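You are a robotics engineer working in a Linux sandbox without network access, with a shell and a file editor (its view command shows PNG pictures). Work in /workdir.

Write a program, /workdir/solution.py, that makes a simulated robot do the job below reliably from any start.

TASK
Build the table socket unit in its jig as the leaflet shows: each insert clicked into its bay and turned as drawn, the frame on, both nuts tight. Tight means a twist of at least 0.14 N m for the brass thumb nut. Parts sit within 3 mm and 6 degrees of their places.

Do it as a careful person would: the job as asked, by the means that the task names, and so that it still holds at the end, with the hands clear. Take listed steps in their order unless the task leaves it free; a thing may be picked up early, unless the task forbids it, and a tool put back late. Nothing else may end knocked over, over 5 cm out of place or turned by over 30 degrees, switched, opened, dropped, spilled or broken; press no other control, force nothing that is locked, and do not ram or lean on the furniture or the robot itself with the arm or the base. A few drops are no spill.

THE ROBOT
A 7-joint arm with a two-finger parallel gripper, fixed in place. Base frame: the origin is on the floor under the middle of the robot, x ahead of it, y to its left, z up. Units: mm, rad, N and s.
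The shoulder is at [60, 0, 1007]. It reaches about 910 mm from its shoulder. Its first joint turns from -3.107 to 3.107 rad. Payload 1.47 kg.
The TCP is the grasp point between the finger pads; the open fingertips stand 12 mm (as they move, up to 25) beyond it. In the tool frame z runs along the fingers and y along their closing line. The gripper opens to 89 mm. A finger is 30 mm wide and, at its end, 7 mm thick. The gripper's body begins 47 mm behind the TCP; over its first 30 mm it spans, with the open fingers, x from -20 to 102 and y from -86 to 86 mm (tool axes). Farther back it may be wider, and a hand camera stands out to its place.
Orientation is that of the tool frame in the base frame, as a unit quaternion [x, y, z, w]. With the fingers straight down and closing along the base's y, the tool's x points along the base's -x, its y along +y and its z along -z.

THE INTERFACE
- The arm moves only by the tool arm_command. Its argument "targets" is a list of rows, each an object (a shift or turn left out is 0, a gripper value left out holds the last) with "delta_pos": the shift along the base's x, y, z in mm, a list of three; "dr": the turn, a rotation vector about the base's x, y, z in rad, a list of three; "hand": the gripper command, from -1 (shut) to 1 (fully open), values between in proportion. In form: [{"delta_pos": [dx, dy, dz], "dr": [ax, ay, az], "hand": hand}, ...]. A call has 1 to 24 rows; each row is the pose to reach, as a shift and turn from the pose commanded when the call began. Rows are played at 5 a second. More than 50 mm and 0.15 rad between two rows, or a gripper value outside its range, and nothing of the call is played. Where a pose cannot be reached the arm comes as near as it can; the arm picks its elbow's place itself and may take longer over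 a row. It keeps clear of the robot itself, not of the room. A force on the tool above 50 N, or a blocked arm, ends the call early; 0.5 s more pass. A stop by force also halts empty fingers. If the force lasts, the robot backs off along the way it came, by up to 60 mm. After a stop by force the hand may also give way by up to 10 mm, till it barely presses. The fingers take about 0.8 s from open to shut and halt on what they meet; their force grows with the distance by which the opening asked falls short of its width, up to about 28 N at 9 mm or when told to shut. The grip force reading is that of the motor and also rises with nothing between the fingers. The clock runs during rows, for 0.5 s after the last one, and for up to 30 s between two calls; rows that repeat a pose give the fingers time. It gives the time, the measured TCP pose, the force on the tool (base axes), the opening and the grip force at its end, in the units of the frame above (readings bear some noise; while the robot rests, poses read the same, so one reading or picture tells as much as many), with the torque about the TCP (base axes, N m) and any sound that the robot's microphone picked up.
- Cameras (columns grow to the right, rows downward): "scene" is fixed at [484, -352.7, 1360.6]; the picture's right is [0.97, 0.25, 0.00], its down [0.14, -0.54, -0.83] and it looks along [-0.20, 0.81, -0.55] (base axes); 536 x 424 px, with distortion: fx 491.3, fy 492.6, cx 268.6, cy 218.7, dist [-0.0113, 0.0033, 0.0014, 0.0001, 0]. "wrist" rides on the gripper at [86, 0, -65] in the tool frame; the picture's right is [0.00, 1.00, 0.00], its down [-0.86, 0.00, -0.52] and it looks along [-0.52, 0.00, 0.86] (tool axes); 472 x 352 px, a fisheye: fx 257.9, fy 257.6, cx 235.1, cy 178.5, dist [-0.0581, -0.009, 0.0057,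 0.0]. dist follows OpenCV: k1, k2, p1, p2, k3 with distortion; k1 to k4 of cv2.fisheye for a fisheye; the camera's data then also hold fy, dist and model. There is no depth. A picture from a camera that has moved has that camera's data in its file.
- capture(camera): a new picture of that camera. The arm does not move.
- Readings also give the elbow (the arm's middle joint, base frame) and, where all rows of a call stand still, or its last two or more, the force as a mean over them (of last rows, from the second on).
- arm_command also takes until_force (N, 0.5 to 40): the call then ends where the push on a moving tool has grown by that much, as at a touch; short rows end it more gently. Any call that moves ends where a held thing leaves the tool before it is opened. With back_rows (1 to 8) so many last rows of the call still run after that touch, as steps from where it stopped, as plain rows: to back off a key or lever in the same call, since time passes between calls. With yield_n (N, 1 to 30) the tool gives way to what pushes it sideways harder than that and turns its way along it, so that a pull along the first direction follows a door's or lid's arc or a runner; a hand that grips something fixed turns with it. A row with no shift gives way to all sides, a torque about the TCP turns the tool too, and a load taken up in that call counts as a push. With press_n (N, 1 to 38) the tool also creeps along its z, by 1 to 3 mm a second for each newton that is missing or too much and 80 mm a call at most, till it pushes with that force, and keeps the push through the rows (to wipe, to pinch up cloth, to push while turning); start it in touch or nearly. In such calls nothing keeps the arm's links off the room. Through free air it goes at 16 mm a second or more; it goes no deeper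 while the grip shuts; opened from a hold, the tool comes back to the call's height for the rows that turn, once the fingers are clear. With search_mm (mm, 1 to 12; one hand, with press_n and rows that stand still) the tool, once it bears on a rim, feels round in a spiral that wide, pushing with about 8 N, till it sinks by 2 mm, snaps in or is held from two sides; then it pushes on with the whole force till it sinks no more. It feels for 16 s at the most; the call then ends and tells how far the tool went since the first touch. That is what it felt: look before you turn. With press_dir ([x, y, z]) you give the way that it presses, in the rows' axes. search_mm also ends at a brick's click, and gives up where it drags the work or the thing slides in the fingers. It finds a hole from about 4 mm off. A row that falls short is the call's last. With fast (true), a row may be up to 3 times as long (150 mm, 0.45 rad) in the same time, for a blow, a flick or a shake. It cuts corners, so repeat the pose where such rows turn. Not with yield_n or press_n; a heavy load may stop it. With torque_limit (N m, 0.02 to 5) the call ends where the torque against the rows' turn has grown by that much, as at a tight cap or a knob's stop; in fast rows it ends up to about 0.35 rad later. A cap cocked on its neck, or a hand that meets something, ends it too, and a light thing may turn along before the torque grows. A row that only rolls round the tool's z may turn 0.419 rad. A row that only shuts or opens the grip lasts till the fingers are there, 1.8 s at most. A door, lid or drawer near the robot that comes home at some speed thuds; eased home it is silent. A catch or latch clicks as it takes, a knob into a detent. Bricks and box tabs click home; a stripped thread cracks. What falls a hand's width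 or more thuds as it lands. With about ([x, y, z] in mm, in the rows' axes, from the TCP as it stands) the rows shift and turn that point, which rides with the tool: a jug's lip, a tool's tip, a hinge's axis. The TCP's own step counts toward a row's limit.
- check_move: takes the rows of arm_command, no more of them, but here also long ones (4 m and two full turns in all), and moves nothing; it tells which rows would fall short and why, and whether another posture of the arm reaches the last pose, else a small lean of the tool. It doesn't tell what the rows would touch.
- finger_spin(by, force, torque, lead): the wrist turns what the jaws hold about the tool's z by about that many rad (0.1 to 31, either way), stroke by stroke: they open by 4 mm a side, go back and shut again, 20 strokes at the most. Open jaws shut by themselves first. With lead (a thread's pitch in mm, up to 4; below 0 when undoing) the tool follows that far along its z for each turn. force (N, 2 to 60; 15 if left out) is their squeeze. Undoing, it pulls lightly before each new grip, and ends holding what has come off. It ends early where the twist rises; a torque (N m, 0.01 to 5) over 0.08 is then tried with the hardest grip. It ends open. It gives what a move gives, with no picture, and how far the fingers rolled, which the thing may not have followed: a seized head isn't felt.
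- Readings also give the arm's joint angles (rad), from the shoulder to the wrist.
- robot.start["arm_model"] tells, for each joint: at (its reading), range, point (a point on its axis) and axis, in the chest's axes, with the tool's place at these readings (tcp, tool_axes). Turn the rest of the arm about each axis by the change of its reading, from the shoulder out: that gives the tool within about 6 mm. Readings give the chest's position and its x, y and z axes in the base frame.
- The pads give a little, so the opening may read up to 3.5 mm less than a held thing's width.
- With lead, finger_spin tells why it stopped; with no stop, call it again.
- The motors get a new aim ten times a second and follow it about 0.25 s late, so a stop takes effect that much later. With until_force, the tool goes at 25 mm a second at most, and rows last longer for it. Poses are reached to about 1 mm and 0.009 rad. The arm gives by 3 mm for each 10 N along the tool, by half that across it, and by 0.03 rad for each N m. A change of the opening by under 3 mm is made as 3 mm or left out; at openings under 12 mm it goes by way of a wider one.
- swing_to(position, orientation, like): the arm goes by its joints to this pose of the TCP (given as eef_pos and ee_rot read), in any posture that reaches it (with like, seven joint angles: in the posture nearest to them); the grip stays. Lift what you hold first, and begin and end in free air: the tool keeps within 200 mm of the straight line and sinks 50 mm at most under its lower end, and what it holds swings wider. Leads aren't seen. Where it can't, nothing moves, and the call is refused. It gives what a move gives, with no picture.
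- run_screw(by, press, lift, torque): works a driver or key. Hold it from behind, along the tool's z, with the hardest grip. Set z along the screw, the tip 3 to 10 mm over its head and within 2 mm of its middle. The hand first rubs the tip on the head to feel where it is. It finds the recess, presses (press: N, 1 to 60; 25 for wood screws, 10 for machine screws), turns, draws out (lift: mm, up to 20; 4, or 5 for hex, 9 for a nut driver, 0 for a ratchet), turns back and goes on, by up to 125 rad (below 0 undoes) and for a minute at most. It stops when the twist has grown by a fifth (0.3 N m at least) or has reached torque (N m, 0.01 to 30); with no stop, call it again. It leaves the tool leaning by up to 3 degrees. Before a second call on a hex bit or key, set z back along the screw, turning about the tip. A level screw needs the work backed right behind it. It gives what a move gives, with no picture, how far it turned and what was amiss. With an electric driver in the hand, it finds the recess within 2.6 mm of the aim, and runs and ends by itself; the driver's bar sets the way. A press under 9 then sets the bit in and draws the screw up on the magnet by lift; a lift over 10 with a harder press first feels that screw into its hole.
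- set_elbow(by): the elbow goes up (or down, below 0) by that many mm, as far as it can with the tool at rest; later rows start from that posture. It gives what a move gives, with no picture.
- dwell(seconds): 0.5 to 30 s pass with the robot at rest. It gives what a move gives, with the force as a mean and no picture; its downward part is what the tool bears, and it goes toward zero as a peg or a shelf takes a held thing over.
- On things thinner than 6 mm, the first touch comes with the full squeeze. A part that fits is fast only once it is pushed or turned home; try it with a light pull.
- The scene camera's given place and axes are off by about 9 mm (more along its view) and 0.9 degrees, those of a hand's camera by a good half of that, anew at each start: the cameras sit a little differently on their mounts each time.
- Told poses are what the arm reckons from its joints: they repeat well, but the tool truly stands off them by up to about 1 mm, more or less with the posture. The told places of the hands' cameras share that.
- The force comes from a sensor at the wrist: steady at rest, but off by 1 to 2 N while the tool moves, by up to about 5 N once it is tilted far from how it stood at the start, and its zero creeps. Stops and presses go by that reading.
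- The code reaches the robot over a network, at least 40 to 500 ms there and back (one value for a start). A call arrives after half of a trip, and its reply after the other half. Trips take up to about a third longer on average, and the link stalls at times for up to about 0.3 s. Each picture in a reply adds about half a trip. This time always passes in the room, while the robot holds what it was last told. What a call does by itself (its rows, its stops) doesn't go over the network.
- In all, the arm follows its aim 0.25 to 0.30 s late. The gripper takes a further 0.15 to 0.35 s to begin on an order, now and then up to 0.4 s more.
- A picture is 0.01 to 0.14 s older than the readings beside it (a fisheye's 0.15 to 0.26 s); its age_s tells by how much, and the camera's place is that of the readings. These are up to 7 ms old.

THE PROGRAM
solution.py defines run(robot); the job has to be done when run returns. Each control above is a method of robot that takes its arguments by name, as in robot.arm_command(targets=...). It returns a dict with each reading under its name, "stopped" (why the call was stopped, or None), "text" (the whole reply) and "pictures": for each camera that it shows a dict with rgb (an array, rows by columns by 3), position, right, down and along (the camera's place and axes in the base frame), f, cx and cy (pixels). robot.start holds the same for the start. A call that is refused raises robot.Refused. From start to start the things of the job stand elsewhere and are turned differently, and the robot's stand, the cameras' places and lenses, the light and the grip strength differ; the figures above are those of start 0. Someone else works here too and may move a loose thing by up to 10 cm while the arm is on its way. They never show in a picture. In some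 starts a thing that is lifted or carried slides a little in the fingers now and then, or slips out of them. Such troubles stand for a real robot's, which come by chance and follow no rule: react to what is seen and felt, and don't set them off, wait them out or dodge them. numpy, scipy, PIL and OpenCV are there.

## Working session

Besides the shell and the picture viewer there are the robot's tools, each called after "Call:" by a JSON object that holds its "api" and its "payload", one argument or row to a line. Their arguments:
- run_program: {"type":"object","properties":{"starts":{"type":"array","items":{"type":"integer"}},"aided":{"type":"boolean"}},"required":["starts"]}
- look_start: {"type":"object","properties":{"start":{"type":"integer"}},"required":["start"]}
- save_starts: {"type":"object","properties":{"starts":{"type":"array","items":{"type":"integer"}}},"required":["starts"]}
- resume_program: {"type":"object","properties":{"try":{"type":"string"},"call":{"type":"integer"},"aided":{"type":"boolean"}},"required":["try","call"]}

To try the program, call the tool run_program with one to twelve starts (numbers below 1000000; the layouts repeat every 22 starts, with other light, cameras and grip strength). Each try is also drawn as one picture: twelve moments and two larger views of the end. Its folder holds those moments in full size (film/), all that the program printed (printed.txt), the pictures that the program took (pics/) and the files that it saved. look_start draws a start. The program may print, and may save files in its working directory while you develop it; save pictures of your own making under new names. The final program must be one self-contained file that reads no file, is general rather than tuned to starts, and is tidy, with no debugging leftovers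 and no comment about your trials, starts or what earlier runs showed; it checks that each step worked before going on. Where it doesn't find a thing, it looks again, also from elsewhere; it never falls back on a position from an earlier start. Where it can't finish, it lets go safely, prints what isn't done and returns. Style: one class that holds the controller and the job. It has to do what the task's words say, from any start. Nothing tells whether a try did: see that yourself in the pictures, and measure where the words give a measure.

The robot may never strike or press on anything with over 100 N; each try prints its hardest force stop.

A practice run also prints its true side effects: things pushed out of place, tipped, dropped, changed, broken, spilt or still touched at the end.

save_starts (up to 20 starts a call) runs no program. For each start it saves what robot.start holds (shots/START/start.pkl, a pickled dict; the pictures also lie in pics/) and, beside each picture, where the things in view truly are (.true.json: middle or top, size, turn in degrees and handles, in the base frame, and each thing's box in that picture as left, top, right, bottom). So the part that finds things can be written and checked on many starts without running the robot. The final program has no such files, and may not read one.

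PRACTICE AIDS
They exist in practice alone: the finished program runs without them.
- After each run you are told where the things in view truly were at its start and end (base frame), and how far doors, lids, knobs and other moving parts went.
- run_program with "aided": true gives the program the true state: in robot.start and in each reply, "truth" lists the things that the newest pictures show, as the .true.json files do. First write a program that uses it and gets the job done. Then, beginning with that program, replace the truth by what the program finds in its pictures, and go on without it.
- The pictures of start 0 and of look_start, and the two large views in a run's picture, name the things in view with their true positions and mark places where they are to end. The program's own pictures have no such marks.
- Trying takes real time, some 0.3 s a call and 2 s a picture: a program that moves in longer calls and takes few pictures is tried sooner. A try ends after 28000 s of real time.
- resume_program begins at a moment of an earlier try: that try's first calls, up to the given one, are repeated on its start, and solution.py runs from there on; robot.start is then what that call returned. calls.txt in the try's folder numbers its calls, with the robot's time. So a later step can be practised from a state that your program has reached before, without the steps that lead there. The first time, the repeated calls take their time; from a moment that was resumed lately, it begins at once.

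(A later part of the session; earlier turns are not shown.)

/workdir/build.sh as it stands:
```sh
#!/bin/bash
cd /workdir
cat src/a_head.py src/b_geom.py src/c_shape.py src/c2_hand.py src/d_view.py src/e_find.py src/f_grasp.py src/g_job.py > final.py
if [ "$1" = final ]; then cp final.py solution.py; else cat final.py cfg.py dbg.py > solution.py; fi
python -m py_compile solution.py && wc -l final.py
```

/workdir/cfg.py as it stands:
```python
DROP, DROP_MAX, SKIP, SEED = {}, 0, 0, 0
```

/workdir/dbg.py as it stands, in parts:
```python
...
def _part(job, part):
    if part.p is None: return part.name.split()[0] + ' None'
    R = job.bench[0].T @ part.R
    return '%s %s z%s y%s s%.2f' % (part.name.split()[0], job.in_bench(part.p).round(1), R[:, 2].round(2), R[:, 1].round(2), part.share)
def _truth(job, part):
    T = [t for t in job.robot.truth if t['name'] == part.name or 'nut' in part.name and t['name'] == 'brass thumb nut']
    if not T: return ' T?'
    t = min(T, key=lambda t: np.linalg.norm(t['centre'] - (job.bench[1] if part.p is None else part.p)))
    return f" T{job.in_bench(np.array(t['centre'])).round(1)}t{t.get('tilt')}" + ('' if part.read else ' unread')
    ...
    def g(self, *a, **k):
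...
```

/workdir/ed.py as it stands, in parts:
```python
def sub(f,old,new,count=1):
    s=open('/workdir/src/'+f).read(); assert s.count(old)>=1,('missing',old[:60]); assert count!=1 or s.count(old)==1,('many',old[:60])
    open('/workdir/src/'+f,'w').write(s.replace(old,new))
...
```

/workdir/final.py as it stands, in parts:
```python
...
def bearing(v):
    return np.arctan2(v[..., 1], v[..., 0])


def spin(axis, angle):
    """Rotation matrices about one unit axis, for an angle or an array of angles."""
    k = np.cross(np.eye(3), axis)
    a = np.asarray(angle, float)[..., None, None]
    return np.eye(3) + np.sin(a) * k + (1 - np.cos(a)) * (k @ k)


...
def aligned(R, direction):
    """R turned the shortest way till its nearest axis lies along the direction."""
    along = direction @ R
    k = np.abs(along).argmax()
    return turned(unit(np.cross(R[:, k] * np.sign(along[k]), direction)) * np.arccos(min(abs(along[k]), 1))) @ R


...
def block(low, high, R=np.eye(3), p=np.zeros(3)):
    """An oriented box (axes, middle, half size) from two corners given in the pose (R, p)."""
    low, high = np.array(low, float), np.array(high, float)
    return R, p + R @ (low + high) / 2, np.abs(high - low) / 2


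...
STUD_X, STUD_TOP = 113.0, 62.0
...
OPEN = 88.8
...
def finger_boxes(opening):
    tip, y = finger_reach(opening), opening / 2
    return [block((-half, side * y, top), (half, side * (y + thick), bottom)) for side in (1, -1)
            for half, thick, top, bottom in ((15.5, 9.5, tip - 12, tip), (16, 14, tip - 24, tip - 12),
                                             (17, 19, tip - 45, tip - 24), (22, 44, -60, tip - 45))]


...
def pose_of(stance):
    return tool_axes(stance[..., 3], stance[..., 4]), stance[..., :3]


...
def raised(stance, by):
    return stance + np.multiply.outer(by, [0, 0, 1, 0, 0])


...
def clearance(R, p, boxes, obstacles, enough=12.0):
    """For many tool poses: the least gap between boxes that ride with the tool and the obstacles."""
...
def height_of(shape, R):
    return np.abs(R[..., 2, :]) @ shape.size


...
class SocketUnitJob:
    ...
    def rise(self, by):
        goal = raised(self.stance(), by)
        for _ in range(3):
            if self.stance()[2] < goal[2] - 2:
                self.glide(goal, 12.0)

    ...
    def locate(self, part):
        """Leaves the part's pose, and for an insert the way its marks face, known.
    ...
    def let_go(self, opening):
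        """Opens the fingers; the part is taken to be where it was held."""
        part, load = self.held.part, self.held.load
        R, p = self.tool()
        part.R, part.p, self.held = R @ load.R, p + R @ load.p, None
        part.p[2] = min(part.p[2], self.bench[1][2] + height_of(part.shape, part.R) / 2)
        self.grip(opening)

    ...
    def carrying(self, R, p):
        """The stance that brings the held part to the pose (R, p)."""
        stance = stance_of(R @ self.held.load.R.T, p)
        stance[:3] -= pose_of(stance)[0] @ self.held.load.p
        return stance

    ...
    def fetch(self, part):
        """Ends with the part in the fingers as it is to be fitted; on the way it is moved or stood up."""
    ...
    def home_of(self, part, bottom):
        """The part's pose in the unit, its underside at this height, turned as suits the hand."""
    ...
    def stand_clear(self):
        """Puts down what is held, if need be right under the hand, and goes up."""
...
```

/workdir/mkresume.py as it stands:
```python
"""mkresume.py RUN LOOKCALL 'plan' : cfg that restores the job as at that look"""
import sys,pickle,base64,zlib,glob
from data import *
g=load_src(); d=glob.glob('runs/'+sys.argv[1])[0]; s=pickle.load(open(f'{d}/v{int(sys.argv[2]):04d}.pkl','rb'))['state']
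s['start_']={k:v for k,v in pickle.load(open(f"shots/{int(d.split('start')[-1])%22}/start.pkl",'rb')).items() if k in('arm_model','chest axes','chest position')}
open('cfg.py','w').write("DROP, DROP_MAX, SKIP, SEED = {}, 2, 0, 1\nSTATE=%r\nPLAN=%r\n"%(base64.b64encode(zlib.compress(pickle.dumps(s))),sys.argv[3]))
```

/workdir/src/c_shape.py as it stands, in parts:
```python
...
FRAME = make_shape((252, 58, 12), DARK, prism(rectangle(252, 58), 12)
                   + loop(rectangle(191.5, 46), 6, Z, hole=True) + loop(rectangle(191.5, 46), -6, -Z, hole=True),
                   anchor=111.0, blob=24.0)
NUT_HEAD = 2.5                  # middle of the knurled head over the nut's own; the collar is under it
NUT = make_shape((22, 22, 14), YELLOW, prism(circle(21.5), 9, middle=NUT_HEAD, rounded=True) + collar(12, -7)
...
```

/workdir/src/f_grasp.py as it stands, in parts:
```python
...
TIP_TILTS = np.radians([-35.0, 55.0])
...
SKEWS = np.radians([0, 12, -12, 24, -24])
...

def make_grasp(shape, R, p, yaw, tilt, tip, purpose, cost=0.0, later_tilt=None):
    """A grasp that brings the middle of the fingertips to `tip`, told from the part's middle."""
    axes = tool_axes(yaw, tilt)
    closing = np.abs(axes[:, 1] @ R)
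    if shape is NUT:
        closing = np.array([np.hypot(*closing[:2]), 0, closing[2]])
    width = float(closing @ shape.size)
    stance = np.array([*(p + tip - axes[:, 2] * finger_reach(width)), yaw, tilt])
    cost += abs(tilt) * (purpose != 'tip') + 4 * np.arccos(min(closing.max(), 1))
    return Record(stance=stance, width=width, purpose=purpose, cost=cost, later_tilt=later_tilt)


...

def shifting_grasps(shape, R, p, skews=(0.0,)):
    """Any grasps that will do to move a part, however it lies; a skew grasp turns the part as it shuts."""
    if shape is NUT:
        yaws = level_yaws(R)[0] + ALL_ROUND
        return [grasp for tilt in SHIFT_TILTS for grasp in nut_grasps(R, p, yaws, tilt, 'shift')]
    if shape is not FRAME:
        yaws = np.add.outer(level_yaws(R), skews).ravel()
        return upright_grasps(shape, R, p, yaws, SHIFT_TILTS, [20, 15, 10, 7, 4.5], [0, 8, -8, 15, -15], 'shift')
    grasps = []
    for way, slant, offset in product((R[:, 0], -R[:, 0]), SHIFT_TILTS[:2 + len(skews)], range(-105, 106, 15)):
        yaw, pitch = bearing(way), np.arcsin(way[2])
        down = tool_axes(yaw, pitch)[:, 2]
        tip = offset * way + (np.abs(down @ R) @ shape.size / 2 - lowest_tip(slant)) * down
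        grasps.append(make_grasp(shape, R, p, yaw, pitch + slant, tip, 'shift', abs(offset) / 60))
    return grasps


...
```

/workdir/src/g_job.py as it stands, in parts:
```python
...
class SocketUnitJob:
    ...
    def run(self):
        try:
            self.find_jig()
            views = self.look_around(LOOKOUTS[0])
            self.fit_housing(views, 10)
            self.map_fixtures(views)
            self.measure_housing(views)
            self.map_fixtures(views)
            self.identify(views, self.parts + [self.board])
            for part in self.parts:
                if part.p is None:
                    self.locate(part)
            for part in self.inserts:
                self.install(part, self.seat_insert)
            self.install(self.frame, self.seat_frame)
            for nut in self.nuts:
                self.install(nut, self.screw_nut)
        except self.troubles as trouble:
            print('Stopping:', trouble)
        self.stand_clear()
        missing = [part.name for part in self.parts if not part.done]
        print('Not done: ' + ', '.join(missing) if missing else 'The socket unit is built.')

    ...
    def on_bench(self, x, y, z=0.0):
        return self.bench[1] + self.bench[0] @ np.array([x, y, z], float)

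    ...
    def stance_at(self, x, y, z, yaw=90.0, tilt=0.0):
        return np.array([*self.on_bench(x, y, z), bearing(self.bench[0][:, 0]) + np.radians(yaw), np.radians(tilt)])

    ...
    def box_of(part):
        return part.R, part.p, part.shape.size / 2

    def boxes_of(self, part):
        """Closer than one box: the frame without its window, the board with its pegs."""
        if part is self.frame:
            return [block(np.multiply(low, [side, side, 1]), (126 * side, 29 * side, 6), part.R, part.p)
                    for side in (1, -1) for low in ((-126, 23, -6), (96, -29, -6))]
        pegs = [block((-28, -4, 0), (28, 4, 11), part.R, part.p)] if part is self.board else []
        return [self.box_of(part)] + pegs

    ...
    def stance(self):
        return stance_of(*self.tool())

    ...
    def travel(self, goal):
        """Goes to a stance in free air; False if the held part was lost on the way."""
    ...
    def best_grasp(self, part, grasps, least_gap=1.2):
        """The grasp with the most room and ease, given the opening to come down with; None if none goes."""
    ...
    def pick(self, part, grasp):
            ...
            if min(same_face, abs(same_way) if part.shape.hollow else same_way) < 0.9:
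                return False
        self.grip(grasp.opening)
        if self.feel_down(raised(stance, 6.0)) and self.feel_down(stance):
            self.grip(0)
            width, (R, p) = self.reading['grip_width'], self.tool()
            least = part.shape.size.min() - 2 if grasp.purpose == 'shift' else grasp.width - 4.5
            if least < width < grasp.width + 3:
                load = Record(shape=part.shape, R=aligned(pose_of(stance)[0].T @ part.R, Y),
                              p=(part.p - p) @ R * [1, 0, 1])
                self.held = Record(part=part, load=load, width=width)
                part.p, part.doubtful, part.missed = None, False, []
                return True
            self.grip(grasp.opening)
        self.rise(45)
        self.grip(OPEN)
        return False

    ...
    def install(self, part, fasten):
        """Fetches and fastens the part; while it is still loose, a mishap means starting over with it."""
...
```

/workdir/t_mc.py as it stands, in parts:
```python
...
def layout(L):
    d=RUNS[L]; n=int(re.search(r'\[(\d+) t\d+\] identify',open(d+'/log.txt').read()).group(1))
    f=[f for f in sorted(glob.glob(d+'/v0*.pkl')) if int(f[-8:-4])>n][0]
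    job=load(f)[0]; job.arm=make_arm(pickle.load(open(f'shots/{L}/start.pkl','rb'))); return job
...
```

View /workdir/tmp/a.png

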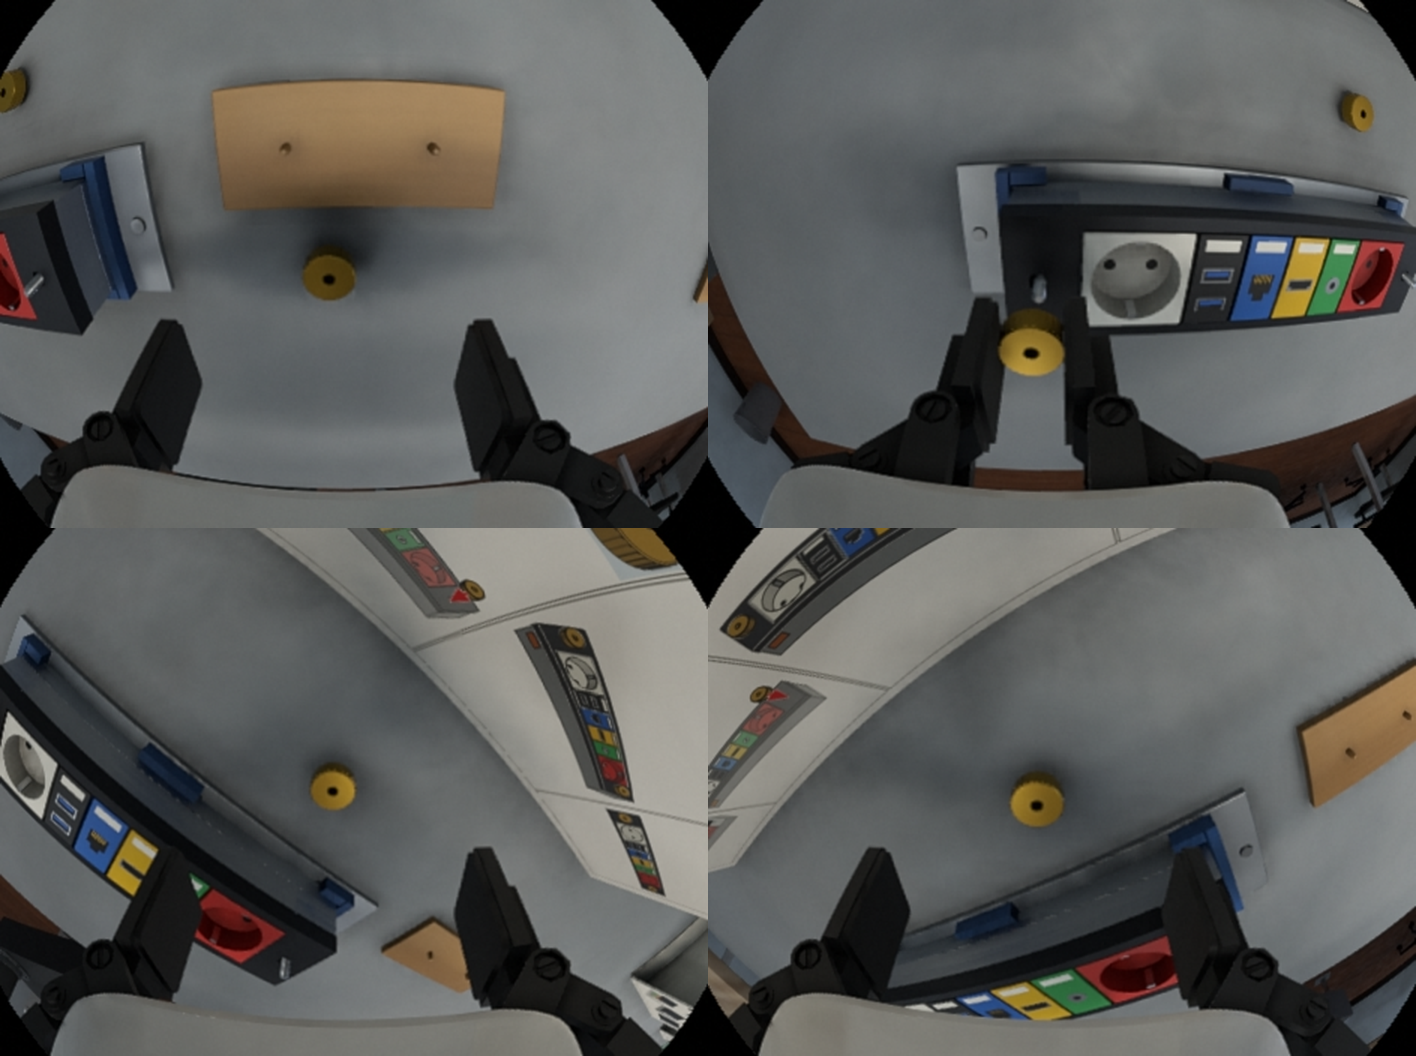

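```bash
cd /workdir && cp -r src tmp/src_034 && cp solution.py tmp/solution_034.py && cat ed.py rv.py data.py lg.sh st.sh && cat src/e_find.py
```

```text
def sub(f,old,new,count=1):
    s=open('/workdir/src/'+f).read(); assert s.count(old)>=1,('missing',old[:60]); assert count!=1 or s.count(old)==1,('many',old[:60])
    open('/workdir/src/'+f,'w').write(s.replace(old,new))
def func(f,name,new):
    """replace a def (any indent) by new text"""
    import re
    s=open('/workdir/src/'+f).read(); m=re.search(r'^( *)(@staticmethod\n *)?def '+name+r'\(',s,re.M); assert m,name
    ind=len(m.group(1)); lines=s[m.end():].split('\n'); n=1
    while n<len(lines) and (not lines[n].strip() or len(lines[n])-len(lines[n].lstrip())>ind): n+=1
    while not lines[n-1].strip(): n-=1
    rest='\n'.join(lines[n:])
    if not new: rest=rest.lstrip('\n'); open('/workdir/src/'+f,'w').write(s[:m.start()]+rest); return
    open('/workdir/src/'+f,'w').write(s[:m.start()]+new.strip('\n')+'\n'+rest)
"""replay helpers"""
from data import *
globals().update(load_src())
START=pickle.load(open('/workdir/shots/0/start.pkl','rb'))
class Fake:
    start=START; Refused=KeyError
def rundir(r): return glob.glob(f'/workdir/runs/{r}')[0]
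def load(f):
    s=pickle.load(open(f,'rb')); pic=dict(s['pic']); pic['rgb']=cv2.imdecode(pic['rgb'],1)
    job=SocketUnitJob(Fake); st=s['state']
    for k,v in st.items():
        if not k.endswith('_'): setattr(job,k,v)
    by={p.name:p for p in job.parts+[job.board]}
    for n,R,p,sh,pl in st['parts_']: by[n].R,by[n].p,by[n].share,by[n].placed=R,p,sh,pl
    if st['held_']:
        n,R,p,w=st['held_']; job.held=Record(part=by[n],load=Record(shape=by[n].shape,R=R,p=p),width=w,opening=w+16)
    v=make_view(pic); v.mount=job.mount; hide_fingers(v,*job.tool(),job.reading['grip_width'])
    v.bare=bare_bench(v); v.plain=np.median(v.tone[v.bare],0); job.look=lambda *a,**k:v; v.rgb=pic['rgb']; job.by={k.split()[0]:p for k,p in by.items()}
    return job,v,s['truth']
def at(r,n): return load(f'{rundir(r)}/v{n:04d}.pkl')
def draw(v,items=(),z=1,gain=1.3,crop=None):
    im=np.clip(v.rgb[...,::-1]*gain,0,255).astype(np.uint8); im=cv2.resize(im,None,fx=z,fy=z,interpolation=cv2.INTER_CUBIC)
    for sh,R,p,c in items:
        px,ac,s,ch=trace(v,sh,R,p)
        for a in px[s]: cv2.circle(im,tuple(((a+.5)*z).astype(int)),1,c,-1)
    if crop: im=im[int(crop[1]*z):int(crop[3]*z),int(crop[0]*z):int(crop[2]*z)]
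    return im
def sheet(ims,n=3):
    ims=list(ims)
    while len(ims)%n: ims.append(ims[0]*0)
    cv2.imwrite('/workdir/tmp/v.png',np.vstack([np.hstack(ims[i:i+n]) for i in range(0,len(ims),n)]))
if __name__=='__main__':
    import sys
    ims=[]
    for n in sys.argv[2].split(','):
        job,v,tr=at(sys.argv[1],int(n)); it=[(p.shape,p.R,p.p,(255,0,255)) for p in job.loose()]
        if job.held: R,p=job.tool(); it.append((job.held.load.shape,R@job.held.load.R,p+R@job.held.load.p,(0,255,255)))
        ims.append(draw(v,it if len(sys.argv)>3 else ())); cv2.putText(ims[-1],n,(5,20),0,.7,(0,255,255),2)
    sheet(ims,min(3,len(ims)))
import glob,pickle,numpy as np
np.set_printoptions(suppress=True,linewidth=200,precision=2)
def load_src(*names):
    g={}
    exec(compile(''.join(open(f).read() for f in ['/workdir/final.py']),'src','exec'),g); return g
DIRS=sorted([d for d in glob.glob('/workdir/runs/01[1-3]_start*') if glob.glob(d+'/things.pkl')],key=lambda s:int(s.split('start')[-1]))
def num(d): return int(d.split('start')[-1])
def shot(d,n):
    f=glob.glob(f'{d}/{n}*.pkl'); return pickle.load(open(f[0],'rb')) if f else None
def things(d): return pickle.load(open(d+'/things.pkl','rb'))
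#!/bin/bash
# lg.sh RUN from to : compact log between call numbers
awk -v a=$2 -v b=$3 '{ if (match($0,/[\[<][0-9]+ ?/)) n=substr($0,RSTART+1,RLENGTH-1)+0; if (n>=a && n<=b) print }' /workdir/runs/$1/log.txt | grep -v "\] look" | sed -E 's/^ +//; s/ t[0-9]+\]/]/; s/ q\[.*//; s/(travel [^>]*> True) at\([^)]*\) F\[[^]]*\]/\1/; s/ +/ /g' | cut -c1-${W:-190}
#!/bin/bash
for d in runs/$1; do l=$d/log.txt; echo "$d picks $(grep -cE 'pick .*-> True' $l) failed $(grep -cE 'pick .*-> False' $l) drops $(grep -c 'left the tool' $l) thud $(grep -c thud $l) lower $(grep -c lower_into $l) search $(grep -c '] search' $l) straighten $(grep -c straighten $l) room $(grep -c make_room $l) holdF $(grep -c 'check_hold -> False' $l) touch $(grep '] touch' $l | sed 's/.*-> //' | tr -d '\n')"; done


# ------------------------------------------------------------------ finding things

def height_of(shape, R):
    return np.abs(R[..., 2, :]) @ shape.size


def top_view(view, image, R, p, reach, cell):
    """The image laid out on the plane of the pose (R, p); also the cells' points."""
    ticks = np.arange(-reach, reach + cell / 2, cell)
    points = p + ticks[None, :, None] * R[:, 0] + ticks[:, None, None] * R[:, 1]
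    return sample(image, project(view, points)), points


def window_mean(image, cell, length, width, x=0.0, y=0.0):
    mean = cv2.blur(image, (int(length / cell) | 1, int(width / cell) | 1))
    return np.roll(mean, (-round(y / cell), -round(x / cell)), (0, 1))


def spot_jig(view, around, reach, cell=3.0):
    """The likeliest place of the long dark opening with its bright rim and the jig's blue ends."""
    tone = np.log(view.tone)
    blue = np.clip(((tone @ np.transpose(BLUE)).min(2) - 0.15) * 6, 0, 1).astype(np.float32)
    light, points = top_view(view, tone.mean(2) * view.clear, np.eye(3), around + RIM * Z, reach, cell)
    light[light < 2] = np.median(tone)
    blue = top_view(view, blue, np.eye(3), around + 15 * Z, reach, cell)[0]
    middle, best = (len(light) - 1) / 2, (0.0, 0.0, around)
    for degrees in range(0, 180, 3):
        turn = cv2.getRotationMatrix2D((middle, middle), degrees, 1)
        grey, ends = (cv2.warpAffine(image, turn, image.shape, borderMode=cv2.BORDER_REPLICATE)
                      for image in (light, blue))
        rim = np.min([window_mean(grey, cell, *w) for w in
                      ((20, 46, 111, 0), (20, 46, -111, 0), (184, 8, 0, 28), (184, 8, 0, -28))], 0)
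        blocks = window_mean(ends, cell, 36, 90, 122) + window_mean(ends, cell, 36, 90, -122)
        score = np.tanh(rim - window_mean(grey, cell, 184, 38)) * (0.3 + np.minimum(blocks / 0.1, 1))
        row, column = np.unravel_index(score.argmax(), score.shape)
        if score[row, column] > best[0]:
            yaw = np.radians(degrees)
            best = (score[row, column], yaw, around + spin(Z, yaw) @ (points[row, column] - around) * [1, 1, 0])
    return best


def trace_housing(view, R, p):
    """The pose in which this one picture, with the camera's seat as it is believed, shows the opening."""
    thin = Record(outline=BAYS.outline[::2], hue=BAYS.hue)
    grid = np.array(list(product(range(-21, 22, 3), range(-21, 22, 3), range(-24, 25, 6), (-0.025, 0, 0.025))))
    Rs, ps = R @ spin(Z, grid[:, 3]), p + grid[:, :3] @ R.T
    k = agreement(view, thin, Rs, ps, 2.5).argmax()
    return fit([view], BAYS, Rs[k], ps[k], (5, 5, 5, 0.02, 0.02, 0.03), R, (8, 5, 3, 2))


def calibrate(views, R, p, height_known, mount):
    """The housing's pose and the camera's seat (set in `mount`) that suit all pictures, and the share of edges."""
    corners = np.pad(rectangle(*BAYS.size[:2]), ((0, 0), (0, 1))) + BAYS.outline[0, 0, 2] * Z
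    traced = [(view, *trace_housing(view, R, p)) for view in views]
    seen = [(view, project(view, corners @ Rv.T + pv)) for view, Rv, pv, share in traced if share > 0.6]
    spread = np.array([20, 20, height_known, 0.05, *MOUNT_SPREAD])

    def pose(state):
        mount[:] = (state * spread)[4:]
        return spin(Z, state[3] * spread[3]) @ R, p + (state * spread)[:3]

    def misses(state):
        Rs, ps = pose(state)
        return np.concatenate([0.5 * state] + [(project(view, corners @ Rs.T + ps) - pixels).ravel()
                                               for view, pixels in seen])

    R, p = pose(least_squares(misses, np.zeros(10), loss='soft_l1', diff_step=1e-4).x)
    return fit(views, BAYS, R, p, (5, 5, height_known, 0.001, 0.001, 0.05), reaches=(4, 3, 2, 2), mount=mount)


def patches(view, shape, R, p, reach, cell=3.0):
    """Places on the bench where the thing's colour stands out from its surroundings, best first."""
    image = np.dstack([np.log(view.tone) @ shape.hue.T.astype(np.float32), view.clear])
    laid, points = top_view(view, image, R, p + shape.size.min() * 0.7 * Z, reach, cell)
    mean = core = window_mean(laid, cell, shape.blob, shape.blob)
    if shape.hollow:
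        core = window_mean(cv2.morphologyEx(laid, cv2.MORPH_CLOSE, np.ones((13, 13))), cell, 30, 30)
    contrasts = []
    for x, y in circle(2.0 * shape.blob + 22, 8):
        ring = np.roll(mean, (round(y / cell), round(x / cell)), (0, 1))
        contrasts.append(np.where(ring[..., -1] > 0.99, (core - ring)[..., :-1].min(2), 0.1))
    response = np.sort(contrasts, 0)[2:].mean(0) * (core[..., -1] > 0.99) * (np.sort(contrasts, 0)[2] > 0.03)
    peaks = (response == cv2.dilate(response, np.ones((9, 9)))) & (response > 0.1)
    return points[peaks][np.argsort(-response[peaks])]


def bare_bench(view):
    """Which pixels belong to wide, smooth stretches: the bench between the things on it."""
    tone = cv2.GaussianBlur(np.log(view.tone), (0, 0), 0.7)
    slope = np.hypot(*(cv2.Sobel(tone, -1, *way, scale=1 / 8) for way in ((1, 0), (0, 1)))).mean(2)
    smooth = (view.clear * (slope < 0.028)).astype(np.uint8)
    _, labels, stats, _ = cv2.connectedComponentsWithStats(smooth, connectivity=4)
    areas = stats[:, cv2.CC_STAT_AREA] * (np.arange(len(stats)) > 0)
    return areas[labels] >= min(0.2 * areas.max(), 9000)


def lumps(view, R, p, reach, cell=2.0):
    """Middles of the insert-sized things on the bench, whatever their colour."""
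    laid, points = top_view(view, view.bare.astype(np.float32), R, p + 16 * Z, reach, cell)
    depth = cv2.distanceTransform((laid < 0.5).astype(np.uint8), cv2.DIST_L2, 5) * cell
    depth = cv2.GaussianBlur(depth, (0, 0), 2.0)
    return points[(depth == cv2.dilate(depth, np.ones((15, 15)))) & (depth > 8) & (depth < 38)]


def tints(view, points):
    """The picture's log colours at the points, against those of the bench."""
    return np.log((sample(view.tone, project(view, points)) + 1) / view.plain)


def in_hue(shape, tint):
    """Which tints have the thing's hue, or for a grey thing none."""
    return np.ptp(tint, axis=-1) < 0.23 if shape.grey else (tint @ shape.hue.T).min(-1) > 0.13


def has_colour(view, shape, R, p):
    inside = np.array(list(product((-0.4, -0.2, 0, 0.2, 0.4), repeat=3))) * shape.size
    return in_hue(shape, tints(view, inside @ R.T + p)).mean() > (0.6 if shape.grey else 0.25)


def may_be(view, shape, points):
    """Which of the points could, by the picture, lie in the thing."""
    tint, pixels = tints(view, points), project(view, points)
    like = in_hue(shape, tint) & (sample(view.clear - view.bare, pixels) > 0.5)
    if shape.grey:
        like &= tint.mean(-1) > -0.4 if shape.hue.sum() > 0 else tint.mean(-1) < -0.25
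    return like


def sift(views, shape, spots, guesses):
    """The pose, however it leans, that suits several pictures best, and its share of edges.

    Random poses are set on those spots that have the thing's colour; the better ones climb on.
    """
    rng, allowed = np.random.default_rng(len(spots)), KDTree(spots)
    thin = Record(outline=shape.outline[::1 + len(shape.outline) // 50], hue=shape.hue)
    skin = (thin.outline[:, 0] + 3 * thin.outline[:, 4])[::2]

    def astray(R, p):
        return allowed.query(p + shape.anchor * R[..., 0])[0] > 4.5

    def merit(R, p, slack):
        points = skin @ flipped(R) + p[:, None]
        return np.mean([agreement(view, thin, R, p, slack) + may_be(view, shape, points).mean(1) / 2
                        for view in views], 0) - 2 * astray(R, p)

    votes = sum(may_be(view, shape, spots).astype(int) for view in views)
    odds = 4.0 ** votes * (votes > 1) + 1e-9
    count = 40000 if shape.grey else 12000
    faces = np.array([np.eye(3), spin(X, np.pi / 2), spin(Y, np.pi / 2), spin(X, np.pi)])[:1 if shape.anchor else 4]
    lean = rng.normal(size=(count, 3)) * [1, 1, 0] * rng.uniform(0, 0.6, (count, 1))
    R = turned(lean) @ spin(Z, rng.uniform(0, 2 * np.pi, count)) @ rng.choice(faces, count)
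    p = rng.choice(spots, count, p=odds / odds.sum()) - shape.anchor * R[:, :, 0]
    for k, guess in enumerate(guesses):
        R[k], p[k] = guess[:2]
    score = merit(R, p, 4.0)
    levers = np.hypot(np.roll(shape.size, 1), np.roll(shape.size, 2)) / 2
    for keep, step in ((300, 4), (200, 4), (120, 3), (80, 3), (50, 2), (30, 2), (20, 1.5), (12, 1), (6, 1)):
        best = np.argsort(-score)[:keep]
        jolts = rng.normal(size=(keep, 24, 6)) * step * np.linspace(0, 1, 24)[:, None] ** 0.5
        R = R[best, None] @ turned((jolts[..., 3:] / levers).reshape(-1, 3)).reshape(keep, -1, 3, 3)
        p = p[best, None] + jolts[..., :3]
        score = merit(R.reshape(-1, 3, 3), p.reshape(-1, 3), step + 0.5).reshape(keep, -1)
        R, p, score = (a[np.arange(keep), score.argmax(1)] for a in (R, p, score))
    R, p = np.concatenate([R, R @ faces[-1]]), np.concatenate([p, p + 2 * NUT_HEAD * (shape is NUT) * R[:, :, 2]])
    fits = [fit(views, shape, Rk, pk, (3, 3, 3, *(3 / levers)), Rk, (3, 2, 2)) for Rk, pk in zip(R, p)]
    R, p, share = max(fits, key=lambda found: merit(found[0][None], found[1][None], 1.0)[0] + found[2])
    return R, p, 0.0 if astray(R, p) else share


def fit_resting(view, shape, R, p, lift=0.3):
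    """Fits a thing that lies flat, its height known to within lift."""
    return fit([view], shape, R, p, (4, 4, lift, 0.01 * lift, 0.01 * lift, 0.15), reaches=(5, 3, 2, 2))


def match(view, shape, patch, bench_height):
    """The pose in which the shape best explains the picture round a patch, and its share of edges."""
    thin = Record(outline=shape.outline[::1 + len(shape.outline) // 70], hue=shape.hue)
    coarse = np.array(list(product(range(-15, 16, 5), range(-15, 16, 5),
                                   range(0, 360, 4) if shape.anchor else range(0, 180, 12))))
    fine = np.array(list(product((-2, 0, 2), (-2, 0, 2), (-1.5, 0, 1.5) if shape.anchor else (-4, 0, 4))))

    def poses(grid, rest):
        R = spin(Z, np.radians(grid[:, 2])) @ rest
        p = patch + grid * [1, 1, 0] - shape.anchor * R[:, :, 0]
        p[:, 2] = bench_height + height_of(shape, rest) / 2
        return R, p

    fits = []
    for rest in shape.rests:
        likely = coarse[np.argsort(-agreement(view, thin, *poses(coarse, rest), 3.5))[:16]]
        R, p = poses((likely[:, None] + fine).reshape(-1, 3), rest)
        k = agreement(view, thin, R, p, 1.8).argmax()
        fits.append(fit_resting(view, shape, R[k], p[k]))
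    return max(fits, key=lambda found: found[2])


def mark_evidence(view, shape, R, p):
    """How clearly an insert's face shows its marks in this pose."""
    def tones(points):
        return np.log(sample(view.tone, project(view, np.array(points, float) @ R.T + p)) + 1)

    if not shape.hollow:
        label, *plain = (tones([[x, y, 16] for x in (-4, 0, 4)]).mean(0) for y in (17.3, 11.5, -17.3))
        return (label - np.maximum(*plain)).max()
    corners = tones([[x, y, 16] for x, y in rectangle(36, 36)]).mean()
    recess = tones([[x, y, 16] for x, y in circle(28, 8)]).mean(1).min()
    holes, between = (tones([9.5 * way - Z, -9.5 * way - Z]).mean(1).min() for way in (X, Y))
    return corners - recess + between - holes


def read_marks(views, shape, R, p):
    """Of the poses with the same outline, the one that the marks bear out; and whether they could."""
    turns = [spin(Z, a) for a in np.arange(0, 2 * np.pi, np.pi / 2 if shape.hollow else np.pi)]
    poses = [R @ over @ turn for over in (np.eye(3), spin(X, np.pi)) for turn in turns]
    evidence = [[mark_evidence(view, shape, pose, p) for view in views
                 if pose[:, 2] @ unit(camera_pose(view)[1] - p - 16 * pose[:, 2]) > 0.25] for pose in poses]
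    blank = 0.55 if shape.hollow else 0.35
    return poses[np.argmax([np.median(seen or blank) for seen in evidence])], any(evidence)
```

```bash
cd /workdir && grep -n "locate face\|seat_insert yellow\|seat_frame\|pick face" runs/033_start21[0-9]/log.txt runs/033_start22[01]/log.txt | cut -c1-220
```

```text
runs/033_start210/log.txt:397:[530 t1196] seat_insert yellow -> True 
runs/033_start210/log.txt:401:[533 t1201] locate face -> None face [-109.4 -189.5    5.8] z[0. 0. 1.] y[ 0.02  1.   -0.  ] s0.94 T[-109.6 -188.7    5.8]t0
runs/033_start210/log.txt:406:[540 t1219] pick face fit(-126.4 -189.1 23.9|178.9 0.0)o74 -> True at(-126.1 -188.3 24.5|178.5 0.1) F[0.3, -0.2, 1.4] w58.0
runs/033_start210/log.txt:410:[543 t1225] seat_frame face -> False 
runs/033_start210/log.txt:422:[554 t1249] locate face -> None face [ -39.6 -119.2    5.9] z[ 0. -0.  1.] y[ 0.01 -1.   -0.  ] s0.94 T[ -40.1 -119.6    5.8]t0
runs/033_start210/log.txt:427:[561 t1267] pick face fit(-56.6 -119.3 23.9|-179.6 0.0)o74 -> True at(-56.0 -119.9 24.3|-179.9 0.1) F[0.1, 0.3, 0.5] w58.0
runs/033_start210/log.txt:444:[586 t1318] seat_frame face -> True 
runs/033_start211/log.txt:393:[410 t892] seat_insert yellow -> False 
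runs/033_start211/log.txt:486:[471 t1013] seat_insert yellow -> True 
runs/033_start211/log.txt:492:[474 t1017] locate face -> None face [ -39.5 -151.9    6.1] z[-0.  0.  1.] y[-0.41  0.91 -0.  ] s0.77 T[ -39.9 -153.6    5.9]t0
runs/033_start211/log.txt:503:[481 t1036] pick face fit(-54.9 -158.9 24.0|-155.6 0.0)o74 -> True at(-53.8 -159.6 23.9|-155.4 0.2) F[0.1, -0.5, 2.9] w58.1
runs/033_start211/log.txt:590:[542 t1130] seat_frame face -> True 
runs/033_start212/log.txt:290:[372 t702] seat_insert yellow -> True 
runs/033_start212/log.txt:294:[375 t706] locate face -> None face [-64.8 -84.4   5.9] z[-0.  0.  1.] y[-0.05 -1.    0.  ] s0.86 T[-64.2 -84.3   6.1]t0
runs/033_start212/log.txt:299:[382 t721] pick face shift(-174.2 -79.1 26.7|177.2 -12.0)o74 -> True at(-174.2 -79.6 27.3|177.1 -12.2) F[-0.8, 0.1, 0.7] w58.1
runs/033_start212/log.txt:311:[393 t741] locate face -> None face [ -61.  -119.5    5.9] z[-0.  0.  1.] y[-0.05 -1.    0.  ] s0.85 T[ -60.8 -118.9    6.1]t0
runs/033_start212/log.txt:316:[400 t756] pick face fit(-78.0 -118.8 23.8|177.4 0.0)o74 -> True at(-78.5 -119.4 25.0|177.3 0.1) F[-0.5, -0.1, 0.6] w58.1
runs/033_start212/log.txt:333:[426 t801] seat_frame face -> True 
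runs/033_start213/log.txt:308:[395 t777] seat_insert yellow -> True 
runs/033_start213/log.txt:312:[398 t781] locate face -> None face [  30.6 -109.8    5.9] z[-0.  0.  1.] y[-0.15 -0.99  0.  ] s0.91 T[  30.  -110.6    5.3]t0
runs/033_start213/log.txt:317:[405 t797] pick face fit(47.4 -112.4 23.9|-8.7 0.0)o74 -> True at(46.6 -112.5 23.6|-8.8 -0.0) F[-0.6, -0.1, 0.5] w58.0
runs/033_start213/log.txt:334:[433 t853] seat_frame face -> True 
runs/033_start214/log.txt:339:[443 t991] seat_insert yellow -> True 
runs/033_start214/log.txt:343:[446 t995] locate face -> None face [  38.1 -111.3    6.1] z[-0.  0.  1.] y[ 0.02  1.   -0.  ] s0.92 T[  38.6 -112.5    5.9]t0
runs/033_start214/log.txt:348:[453 t1013] pick face fit(21.1 -111.0 24.1|179.0 0.0)o74 -> True at(21.3 -110.8 24.6|178.9 -0.1) F[-0.5, -0.2, -0.2] w58.0
runs/033_start214/log.txt:365:[480 t1066] seat_frame face -> True 
runs/033_start215/log.txt:318:[428 t899] seat_insert yellow -> True 
runs/033_start215/log.txt:322:[431 t903] locate face -> None face [  26.8 -113.3    5.9] z[-0.  0.  1.] y[ 0.08 -1.    0.  ] s0.89 T[  27.  -113.4    5.9]t0
runs/033_start215/log.txt:327:[438 t919] pick face fit(43.7 -112.0 23.9|4.4 0.0)o74 -> True at(42.6 -112.4 23.6|4.5 0.2) F[-0.1, -0.2, -0.1] w58.0
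runs/033_start215/log.txt:345:[475 t984] seat_frame face -> True 
runs/033_start216/log.txt:324:[427 t945] seat_insert yellow -> True 
runs/033_start216/log.txt:328:[430 t950] locate face -> None face [   3.1 -154.8    6. ] z[0. 0. 1.] y[-0.39 -0.92  0.  ] s0.85 T[   1.2 -154.8    6. ]t0
runs/033_start216/log.txt:333:[437 t967] pick face fit(-12.6 -148.2 24.0|157.3 0.0)o74 -> True at(-13.1 -148.1 24.4|157.4 -0.2) F[-0.1, -0.1, -0.4] w58.1
runs/033_start216/log.txt:351:[464 t1020] seat_frame face -> True 
runs/033_start217/log.txt:317:[404 t785] seat_insert yellow -> False 
runs/033_start217/log.txt:376:[487 t941] seat_insert yellow -> True 
runs/033_start217/log.txt:380:[490 t944] locate face -> None face [  25.7 -119.6    5.6] z[0. 0. 1.] y[-0.06 -1.    0.  ] s0.92 T[  26.  -120.1    6. ]t0
runs/033_start217/log.txt:385:[497 t960] pick face fit(42.7 -120.5 23.7|-3.2 0.0)o74 -> True at(40.6 -120.0 23.8|-3.2 0.0) F[-0.5, -0.4, 0.6] w58.0
runs/033_start217/log.txt:389:[502 t972] seat_frame face -> False 
runs/033_start217/log.txt:401:[513 t994] locate face -> None face [  20.1 -119.2    5.8] z[0. 0. 1.] y[-0.01  1.   -0.  ] s0.93 T[  20.  -119.1    6. ]t0
runs/033_start217/log.txt:406:[520 t1009] pick face fit(37.1 -119.1 23.7|0.4 0.0)o74 -> True at(35.8 -119.0 23.4|0.4 0.1) F[-0.6, 0.0, 1.7] w58.0
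runs/033_start217/log.txt:410:[523 t1015] seat_frame face -> False 
runs/033_start217/log.txt:420:[536 t1042] locate face -> None face [  20.  -117.5    6. ] z[ 0. -0.  1.] y[ 0.01 -1.   -0.  ] s0.97 T[  20.  -118.1    6. ]t0
runs/033_start217/log.txt:425:[543 t1066] pick face fit(3.0 -117.7 24.1|-179.3 0.0)o74 -> True at(4.0 -117.7 24.1|-179.6 -0.0) F[-0.2, -0.3, -0.1] w58.0
runs/033_start217/log.txt:443:[571 t1113] seat_frame face -> True 
runs/033_start218/log.txt:307:[401 t775] seat_insert yellow -> True 
runs/033_start218/log.txt:311:[404 t779] locate face -> None face [   4.3 -159.3    6.1] z[-0.  0.  1.] y[ 0.02 -1.    0.  ] s0.90 T[   4.5 -158.4    6. ]t0
runs/033_start218/log.txt:316:[411 t795] pick face fit(-12.7 -159.7 24.0|-178.6 0.0)o74 -> True at(-11.6 -159.7 24.8|-178.1 -0.3) F[-0.1, 0.4, 0.2] w58.0
runs/033_start218/log.txt:333:[437 t841] seat_frame face -> True 
runs/033_start219/log.txt:270:[364 t762] seat_insert yellow -> True 
runs/033_start219/log.txt:274:[367 t766] locate face -> None face [ -17.7 -153.6    5.9] z[0. 0. 1.] y[ 0.17  0.99 -0.  ] s0.89 T[ -17.5 -153.5    6.2]t0
runs/033_start219/log.txt:279:[374 t784] pick face fit(-34.4 -150.8 23.9|170.2 0.0)o74 -> True at(-33.6 -150.9 24.4|170.3 0.1) F[0.4, -0.6, 0.0] w58.0
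runs/033_start219/log.txt:296:[401 t835] seat_frame face -> True 
runs/033_start220/log.txt:257:[348 t714] seat_insert yellow -> True 
runs/033_start220/log.txt:261:[351 t718] locate face -> None face [  35.8 -103.4    6. ] z[-0.  0.  1.] y[-0.11 -0.99  0.  ] s0.96 T[  36.5 -103.5    5.4]t0
runs/033_start220/log.txt:266:[358 t735] pick face fit(52.7 -105.3 23.8|-6.4 0.0)o64 -> True at(52.8 -105.5 24.1|-6.2 -0.1) F[-1.0, 0.6, 0.9] w58.1
runs/033_start220/log.txt:283:[385 t791] seat_frame face -> True 
runs/033_start221/log.txt:287:[381 t791] seat_insert yellow -> True 
runs/033_start221/log.txt:291:[384 t795] locate face -> None face [   2.2 -176.2    5.8] z[-0.  0.  1.] y[-0.08 -1.    0.  ] s0.92 T[   1.9 -176.9    6. ]t0
runs/033_start221/log.txt:296:[391 t813] pick face fit(19.2 -177.6 23.8|-4.7 0.0)o74 -> True at(18.4 -177.7 24.4|-4.3 0.1) F[0.5, 0.4, 0.1] w58.0
runs/033_start221/log.txt:314:[419 t866] seat_frame face -> True 
```

```bash
cd /workdir && python - <<'E'
from ed import *
sub('c_shape.py',"""NUT_HEAD = 2.5 ""","""FRAME_END = Record(size=np.array([30.0, 58.0, 12.0]), x=111.0)
FRAME_BARS = [block(np.multiply(low, [side, side, 1]), (126 * side, 29 * side, 6))
              for side in (1, -1) for low in ((-126, 23, -6), (96, -29, -6))]
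NUT_HEAD = 2.5 """)
sub('g_job.py',"""            return [block(np.multiply(low, [side, side, 1]), (126 * side, 29 * side, 6), part.R, part.p)
                    for side in (1, -1) for low in ((-126, 23, -6), (96, -29, -6))]
""","""            return [(part.R, part.p + part.R @ middle, half) for _, middle, half in FRAME_BARS]
""")
sub('f_grasp.py',"""def make_grasp(shape, R, p, yaw, tilt, tip, purpose, cost=0.0, later_tilt=None):
    \"\"\"A grasp that brings the middle of the fingertips to `tip`, told from the part's middle.\"\"\"
""","""def make_grasp(shape, R, p, yaw, tilt, tip, purpose, cost=0.0, later_tilt=None, piece=np.zeros(3)):
    \"\"\"A grasp that brings the middle of the fingertips to `tip`, told from the middle of the piece it holds.\"\"\"
""")
sub('f_grasp.py',"""    stance = np.array([*(p + tip - axes""","""    stance = np.array([*(p + R @ piece + tip - axes""")
sub('f_grasp.py',"""cost=cost, later_tilt=later_tilt)""","""cost=cost, later_tilt=later_tilt, piece=piece)""")
sub('f_grasp.py',"""def shifting_grasps(""","""def end_grasps(R, p):
    \"\"\"Grasps on an end of the frame, one finger in its window; the tool tilts about as the frame leans.\"\"\"
    grasps = []
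    for end, way, slant, depth, aside in product((1, -1), (1, -1), SKEWS, (9, 5), (0, 4, -4)):
        yaw = bearing(way * R[:, 0]) + np.pi / 2
        tilt = np.arctan2(-R[:, 2] @ spin(Z, yaw)[:, 0], R[2, 2]) + slant
        tip = R @ [0, aside, 6 - depth + 15.5 * np.abs(np.sin(slant)) / 2]
        grasp = make_grasp(FRAME_END, R, p, yaw, tilt, tip, 'shift', 2 + abs(slant) + abs(aside) / 20 - depth / 20,
                           slant, end * FRAME_END.x * X)
        axes, down = pose_of(raised(grasp.stance, np.arange(0, 41, 4)))
        gap = clearance(R.T @ axes, (down - p) @ R, finger_boxes(grasp.width + 12), FRAME_BARS).min()
        if gap > 1.5 and TIP_TILTS[0] <= tilt <= TIP_TILTS[1]:
            grasps.append(grasp)
    return grasps


def shifting_grasps(""")
sub('f_grasp.py',"""    grasps = []
    for way, slant, offset in product((R[:, 0], -R[:, 0])""","""    grasps = end_grasps(R, p)
    for way, slant, offset in product((R[:, 0], -R[:, 0])""")
sub('g_job.py',"""                load = Record(shape=part.shape, R=aligned(pose_of(stance)[0].T @ part.R, Y),
                              p=(part.p - p) @ R * [1, 0, 1])
""","""                lie, piece = aligned(pose_of(stance)[0].T @ part.R, Y), part.p + part.R @ grasp.piece
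                load = Record(shape=part.shape, R=lie, p=(piece - p) @ R * [1, 0, 1] - lie @ grasp.piece)
""")
sub('g_job.py',"""                self.install(nut, self.screw_nut)
        except""","""                self.install(nut, self.screw_nut)
            self.travel(self.stance_at(0, -130, 230, tilt=40))
        except""")
E
./build.sh; cat > t_end.py <<'E'
from t_mc import *
import time
for L in (3,0,7,12):
    job=layout(L)
    for q in job.inserts: q.placed=True; q.R=job.bench[0]; q.p=job.on_bench(job.sense*q.x,0,35)
    f=job.frame
    for side in (-1,1):
      out=[]
      for roll in (0,10,20,30,40,50,60,70,80,90):
        r=np.radians(roll); f.R=job.bench[0]@spin(X,-side*r)
        for y in np.arange(100,20,-1.):
            f.p=job.on_bench(5,side*y,height_of(FRAME,f.R)/2)
            if clearance(f.R[None],f.p[None],FRAME_BARS,job.fixtures+[job.box_of(q) for q in job.inserts])[0]<0.3: break
        t=time.time(); g=job.best_grasp(f,shifting_grasps(FRAME,f.R,f.p)) or job.best_grasp(f,shifting_grasps(FRAME,f.R,f.p,SKEWS),-3.0)
        out.append(f"{roll}/y{y:.0f}:"+(f"w{g.width:.0f}t{np.degrees(g.stance[4]):.0f}g{g.gap:.1f}" if g else 'X'))
      print(L,side,*out,round(time.time()-t,2))
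E
python t_end.py
```

```text
1683 final.py
3 -1 0/y67:w30t0g12.0 10/y64:w30t-2g10.4 20/y64:w30t-4g12.0 30/y56:w30t6g5.8 40/y54:w30t16g8.9 50/y47:X 60/y42:X 70/y40:X 80/y40:X 90/y44:X 0.25
3 1 0/y67:w30t0g12.0 10/y64:w30t2g10.4 20/y64:w30t-8g8.4 30/y56:w30t-6g5.8 40/y54:w30t-16g3.4 50/y47:X 60/y42:X 70/y40:X 80/y40:X 90/y44:X 0.26
0 -1 0/y67:w30t0g12.0 10/y64:w30t-2g10.4 20/y64:w30t-8g12.0 30/y56:w30t6g5.8 40/y54:w30t-16g8.9 50/y47:w30t-26g10.0 60/y42:X 70/y40:X 80/y40:X 90/y44:X 0.37
0 1 0/y67:w30t0g12.0 10/y64:w30t2g10.4 20/y64:w30t-8g6.1 30/y56:w30t-6g5.8 40/y54:w30t-16g8.9 50/y47:X 60/y42:X 70/y40:X 80/y40:X 90/y44:X 0.25
7 -1 0/y67:w30t0g12.0 10/y64:w30t-10g10.5 20/y64:w30t8g12.0 30/y56:w30t6g5.8 40/y54:w30t-16g8.9 50/y47:w30t38g11.6 60/y42:X 70/y40:X 80/y40:X 90/y44:X 0.25
7 1 0/y67:w30t0g12.0 10/y64:w30t2g10.4 20/y64:w30t-8g8.6 30/y56:w30t-6g5.8 40/y54:w30t-16g3.6 50/y47:X 60/y42:X 70/y40:X 80/y40:X 90/y44:X 0.25
12 -1 0/y67:w30t0g12.0 10/y64:w30t-2g10.4 20/y64:w30t8g12.0 30/y56:w30t6g5.8 40/y54:w30t16g8.9 50/y47:w30t26g10.0 60/y42:X 70/y40:X 80/y40:X 90/y44:X 0.42
12 1 0/y67:w30t0g12.0 10/y64:w30t2g10.4 20/y64:w30t-8g11.3 30/y56:w30t-6g5.8 40/y54:w30t-16g6.3 50/y47:X 60/y42:X 70/y40:X 80/y40:X 90/y44:X 0.32
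```

```bash
cd /workdir && cat > tmp/plan_fd.txt <<'E'
for y, a in DROPS:
    try:
        job.fetch(face)
        if not job.held: print('fell home'); break
        st = raised(job.carrying(*job.home_of(face, STUD_TOP)), 15.0); st[:3] += job.bench[0] @ [7, y, 0]; st[3] += np.radians(a)
        if job.travel(st):
            face.doubtful = True; job.let_go(OPEN); job.rise(60)
        job.locate(face); print('drop', y, a, _part(job, face), _truth(job, face))
    except job.troubles as e:
        print('FAILED', e); break
else:
    job.install(face, job.seat_frame)
job.stand_clear()
E
python mkresume.py 033_start220 351 "DROPS=[(-66,0),(-55,0),(-60,8),(-48,3),(-50,15),(-40,10),(-40,0),(-30,5)]
$(cat tmp/plan_fd.txt)" && ./build.sh && grep -n "^35[0-2] " runs/033_start220/calls.txt
```

```text
1683 final.py
350:350 718.0 s dwell
351:351 718.2 s capture
352:352 725.5 s arm_command
```

Call:
{"api": "resume_program", "payload": {
  "try": "033_start220",
  "call": 351,
  "aided": true
}}

```text
start 220: the program ran to its end; ended at 1610 s after 330 calls; force stops 0; side effects: none; picture: runs/035_start220/film.png
truly, at the start (base frame, mm): face frame middle [317.0, 392.0, 746.0], turned -51.0 degrees; white mains insert middle [381.0, 590.0, 756.0], turned -27.0 degrees; black charging insert middle [433.0, 212.0, 751.0], turned 129.0 degrees; blue network insert middle [145.0, 591.0, 751.0], turned 77.0 degrees; yellow video insert middle [107.0, 484.0, 751.0], turned 145.0 degrees; green audio insert middle [243.0, 669.0, 751.0], turned -10.0 degrees; red mains insert middle [618.0, 213.0, 756.0], turned 65.0 degrees; brass thumb nut middle [473.0, 504.0, 747.0], turned 134.0 degrees; brass thumb nut middle [511.0, 310.0, 747.0], turned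 -140.0 degrees; socket housing middle [364.0, 491.0, 773.0], turned -45.0 degrees; nut board middle [559.0, 339.0, 747.0], turned -45.0 degrees; leaflet middle [573.0, 639.0, 873.0], turned -44.0 degrees
truly, at the end (base frame, mm): face frame middle [344.0, 448.0, 767.0], turned 135.0 degrees; white mains insert middle [313.0, 542.0, 775.0], turned -45.0 degrees; black charging insert middle [338.0, 517.0, 775.0], turned -45.0 degrees; blue network insert middle [356.0, 500.0, 775.0], turned -45.0 degrees; yellow video insert middle [373.0, 483.0, 775.0], turned -45.0 degrees; green audio insert middle [390.0, 465.0, 775.0], turned -45.0 degrees; red mains insert middle [416.0, 440.0, 775.0], turned -45.0 degrees; brass thumb nut middle [473.0, 504.0, 747.0], turned 134.0 degrees; brass thumb nut middle [511.0, 310.0, 747.0], turned -140.0 degrees; socket housing middle [364.0, 491.0, 773.0], turned -45.0 degrees; nut board middle [559.0, 339.0, 747.0], turned -45.0 degrees; leaflet middle [573.0, 639.0, 873.0], turned -44.0 degrees
drop -66 0 face [  7.5 -69.3   6. ] z[ 0. -0.  1.] y[-0. -1. -0.] s0.85  T[  7.6 -68.7   5.4]t0
drop -55 0 face [  8.9 -70.3   6. ] z[-0. -0.  1.] y[-0.01 -1.   -0.  ] s0.82  T[  9.1 -70.2   5.4]t0
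drop -60 8 face [ 11.4 -58.5   8.1] z[-0.   -0.09  1.  ] y[-0.    1.    0.09] s0.57  T[ 11.9 -58.9  13.4]t17
drop -48 3 face [ 10.2 -60.2  13.5] z[ 0.   -0.28  0.96] y[0.   0.96 0.28] s0.84  T[  9.8 -59.6  13.4]t17
drop -50 15 face [  9.8 -68.7   7.8] z[-0.   -0.08  1.  ] y[ 0.01 -1.   -0.08] s0.88  T[  9.8 -68.    7.4]t5
drop -40 10 face [ 16.6 -45.6  26.1] z[-0.   -0.78  0.63] y[ 0.   -0.63 -0.78] s0.79  T[ 16.2 -44.7  26.4]t52
FAILED there is no room to take hold of the face frame
```

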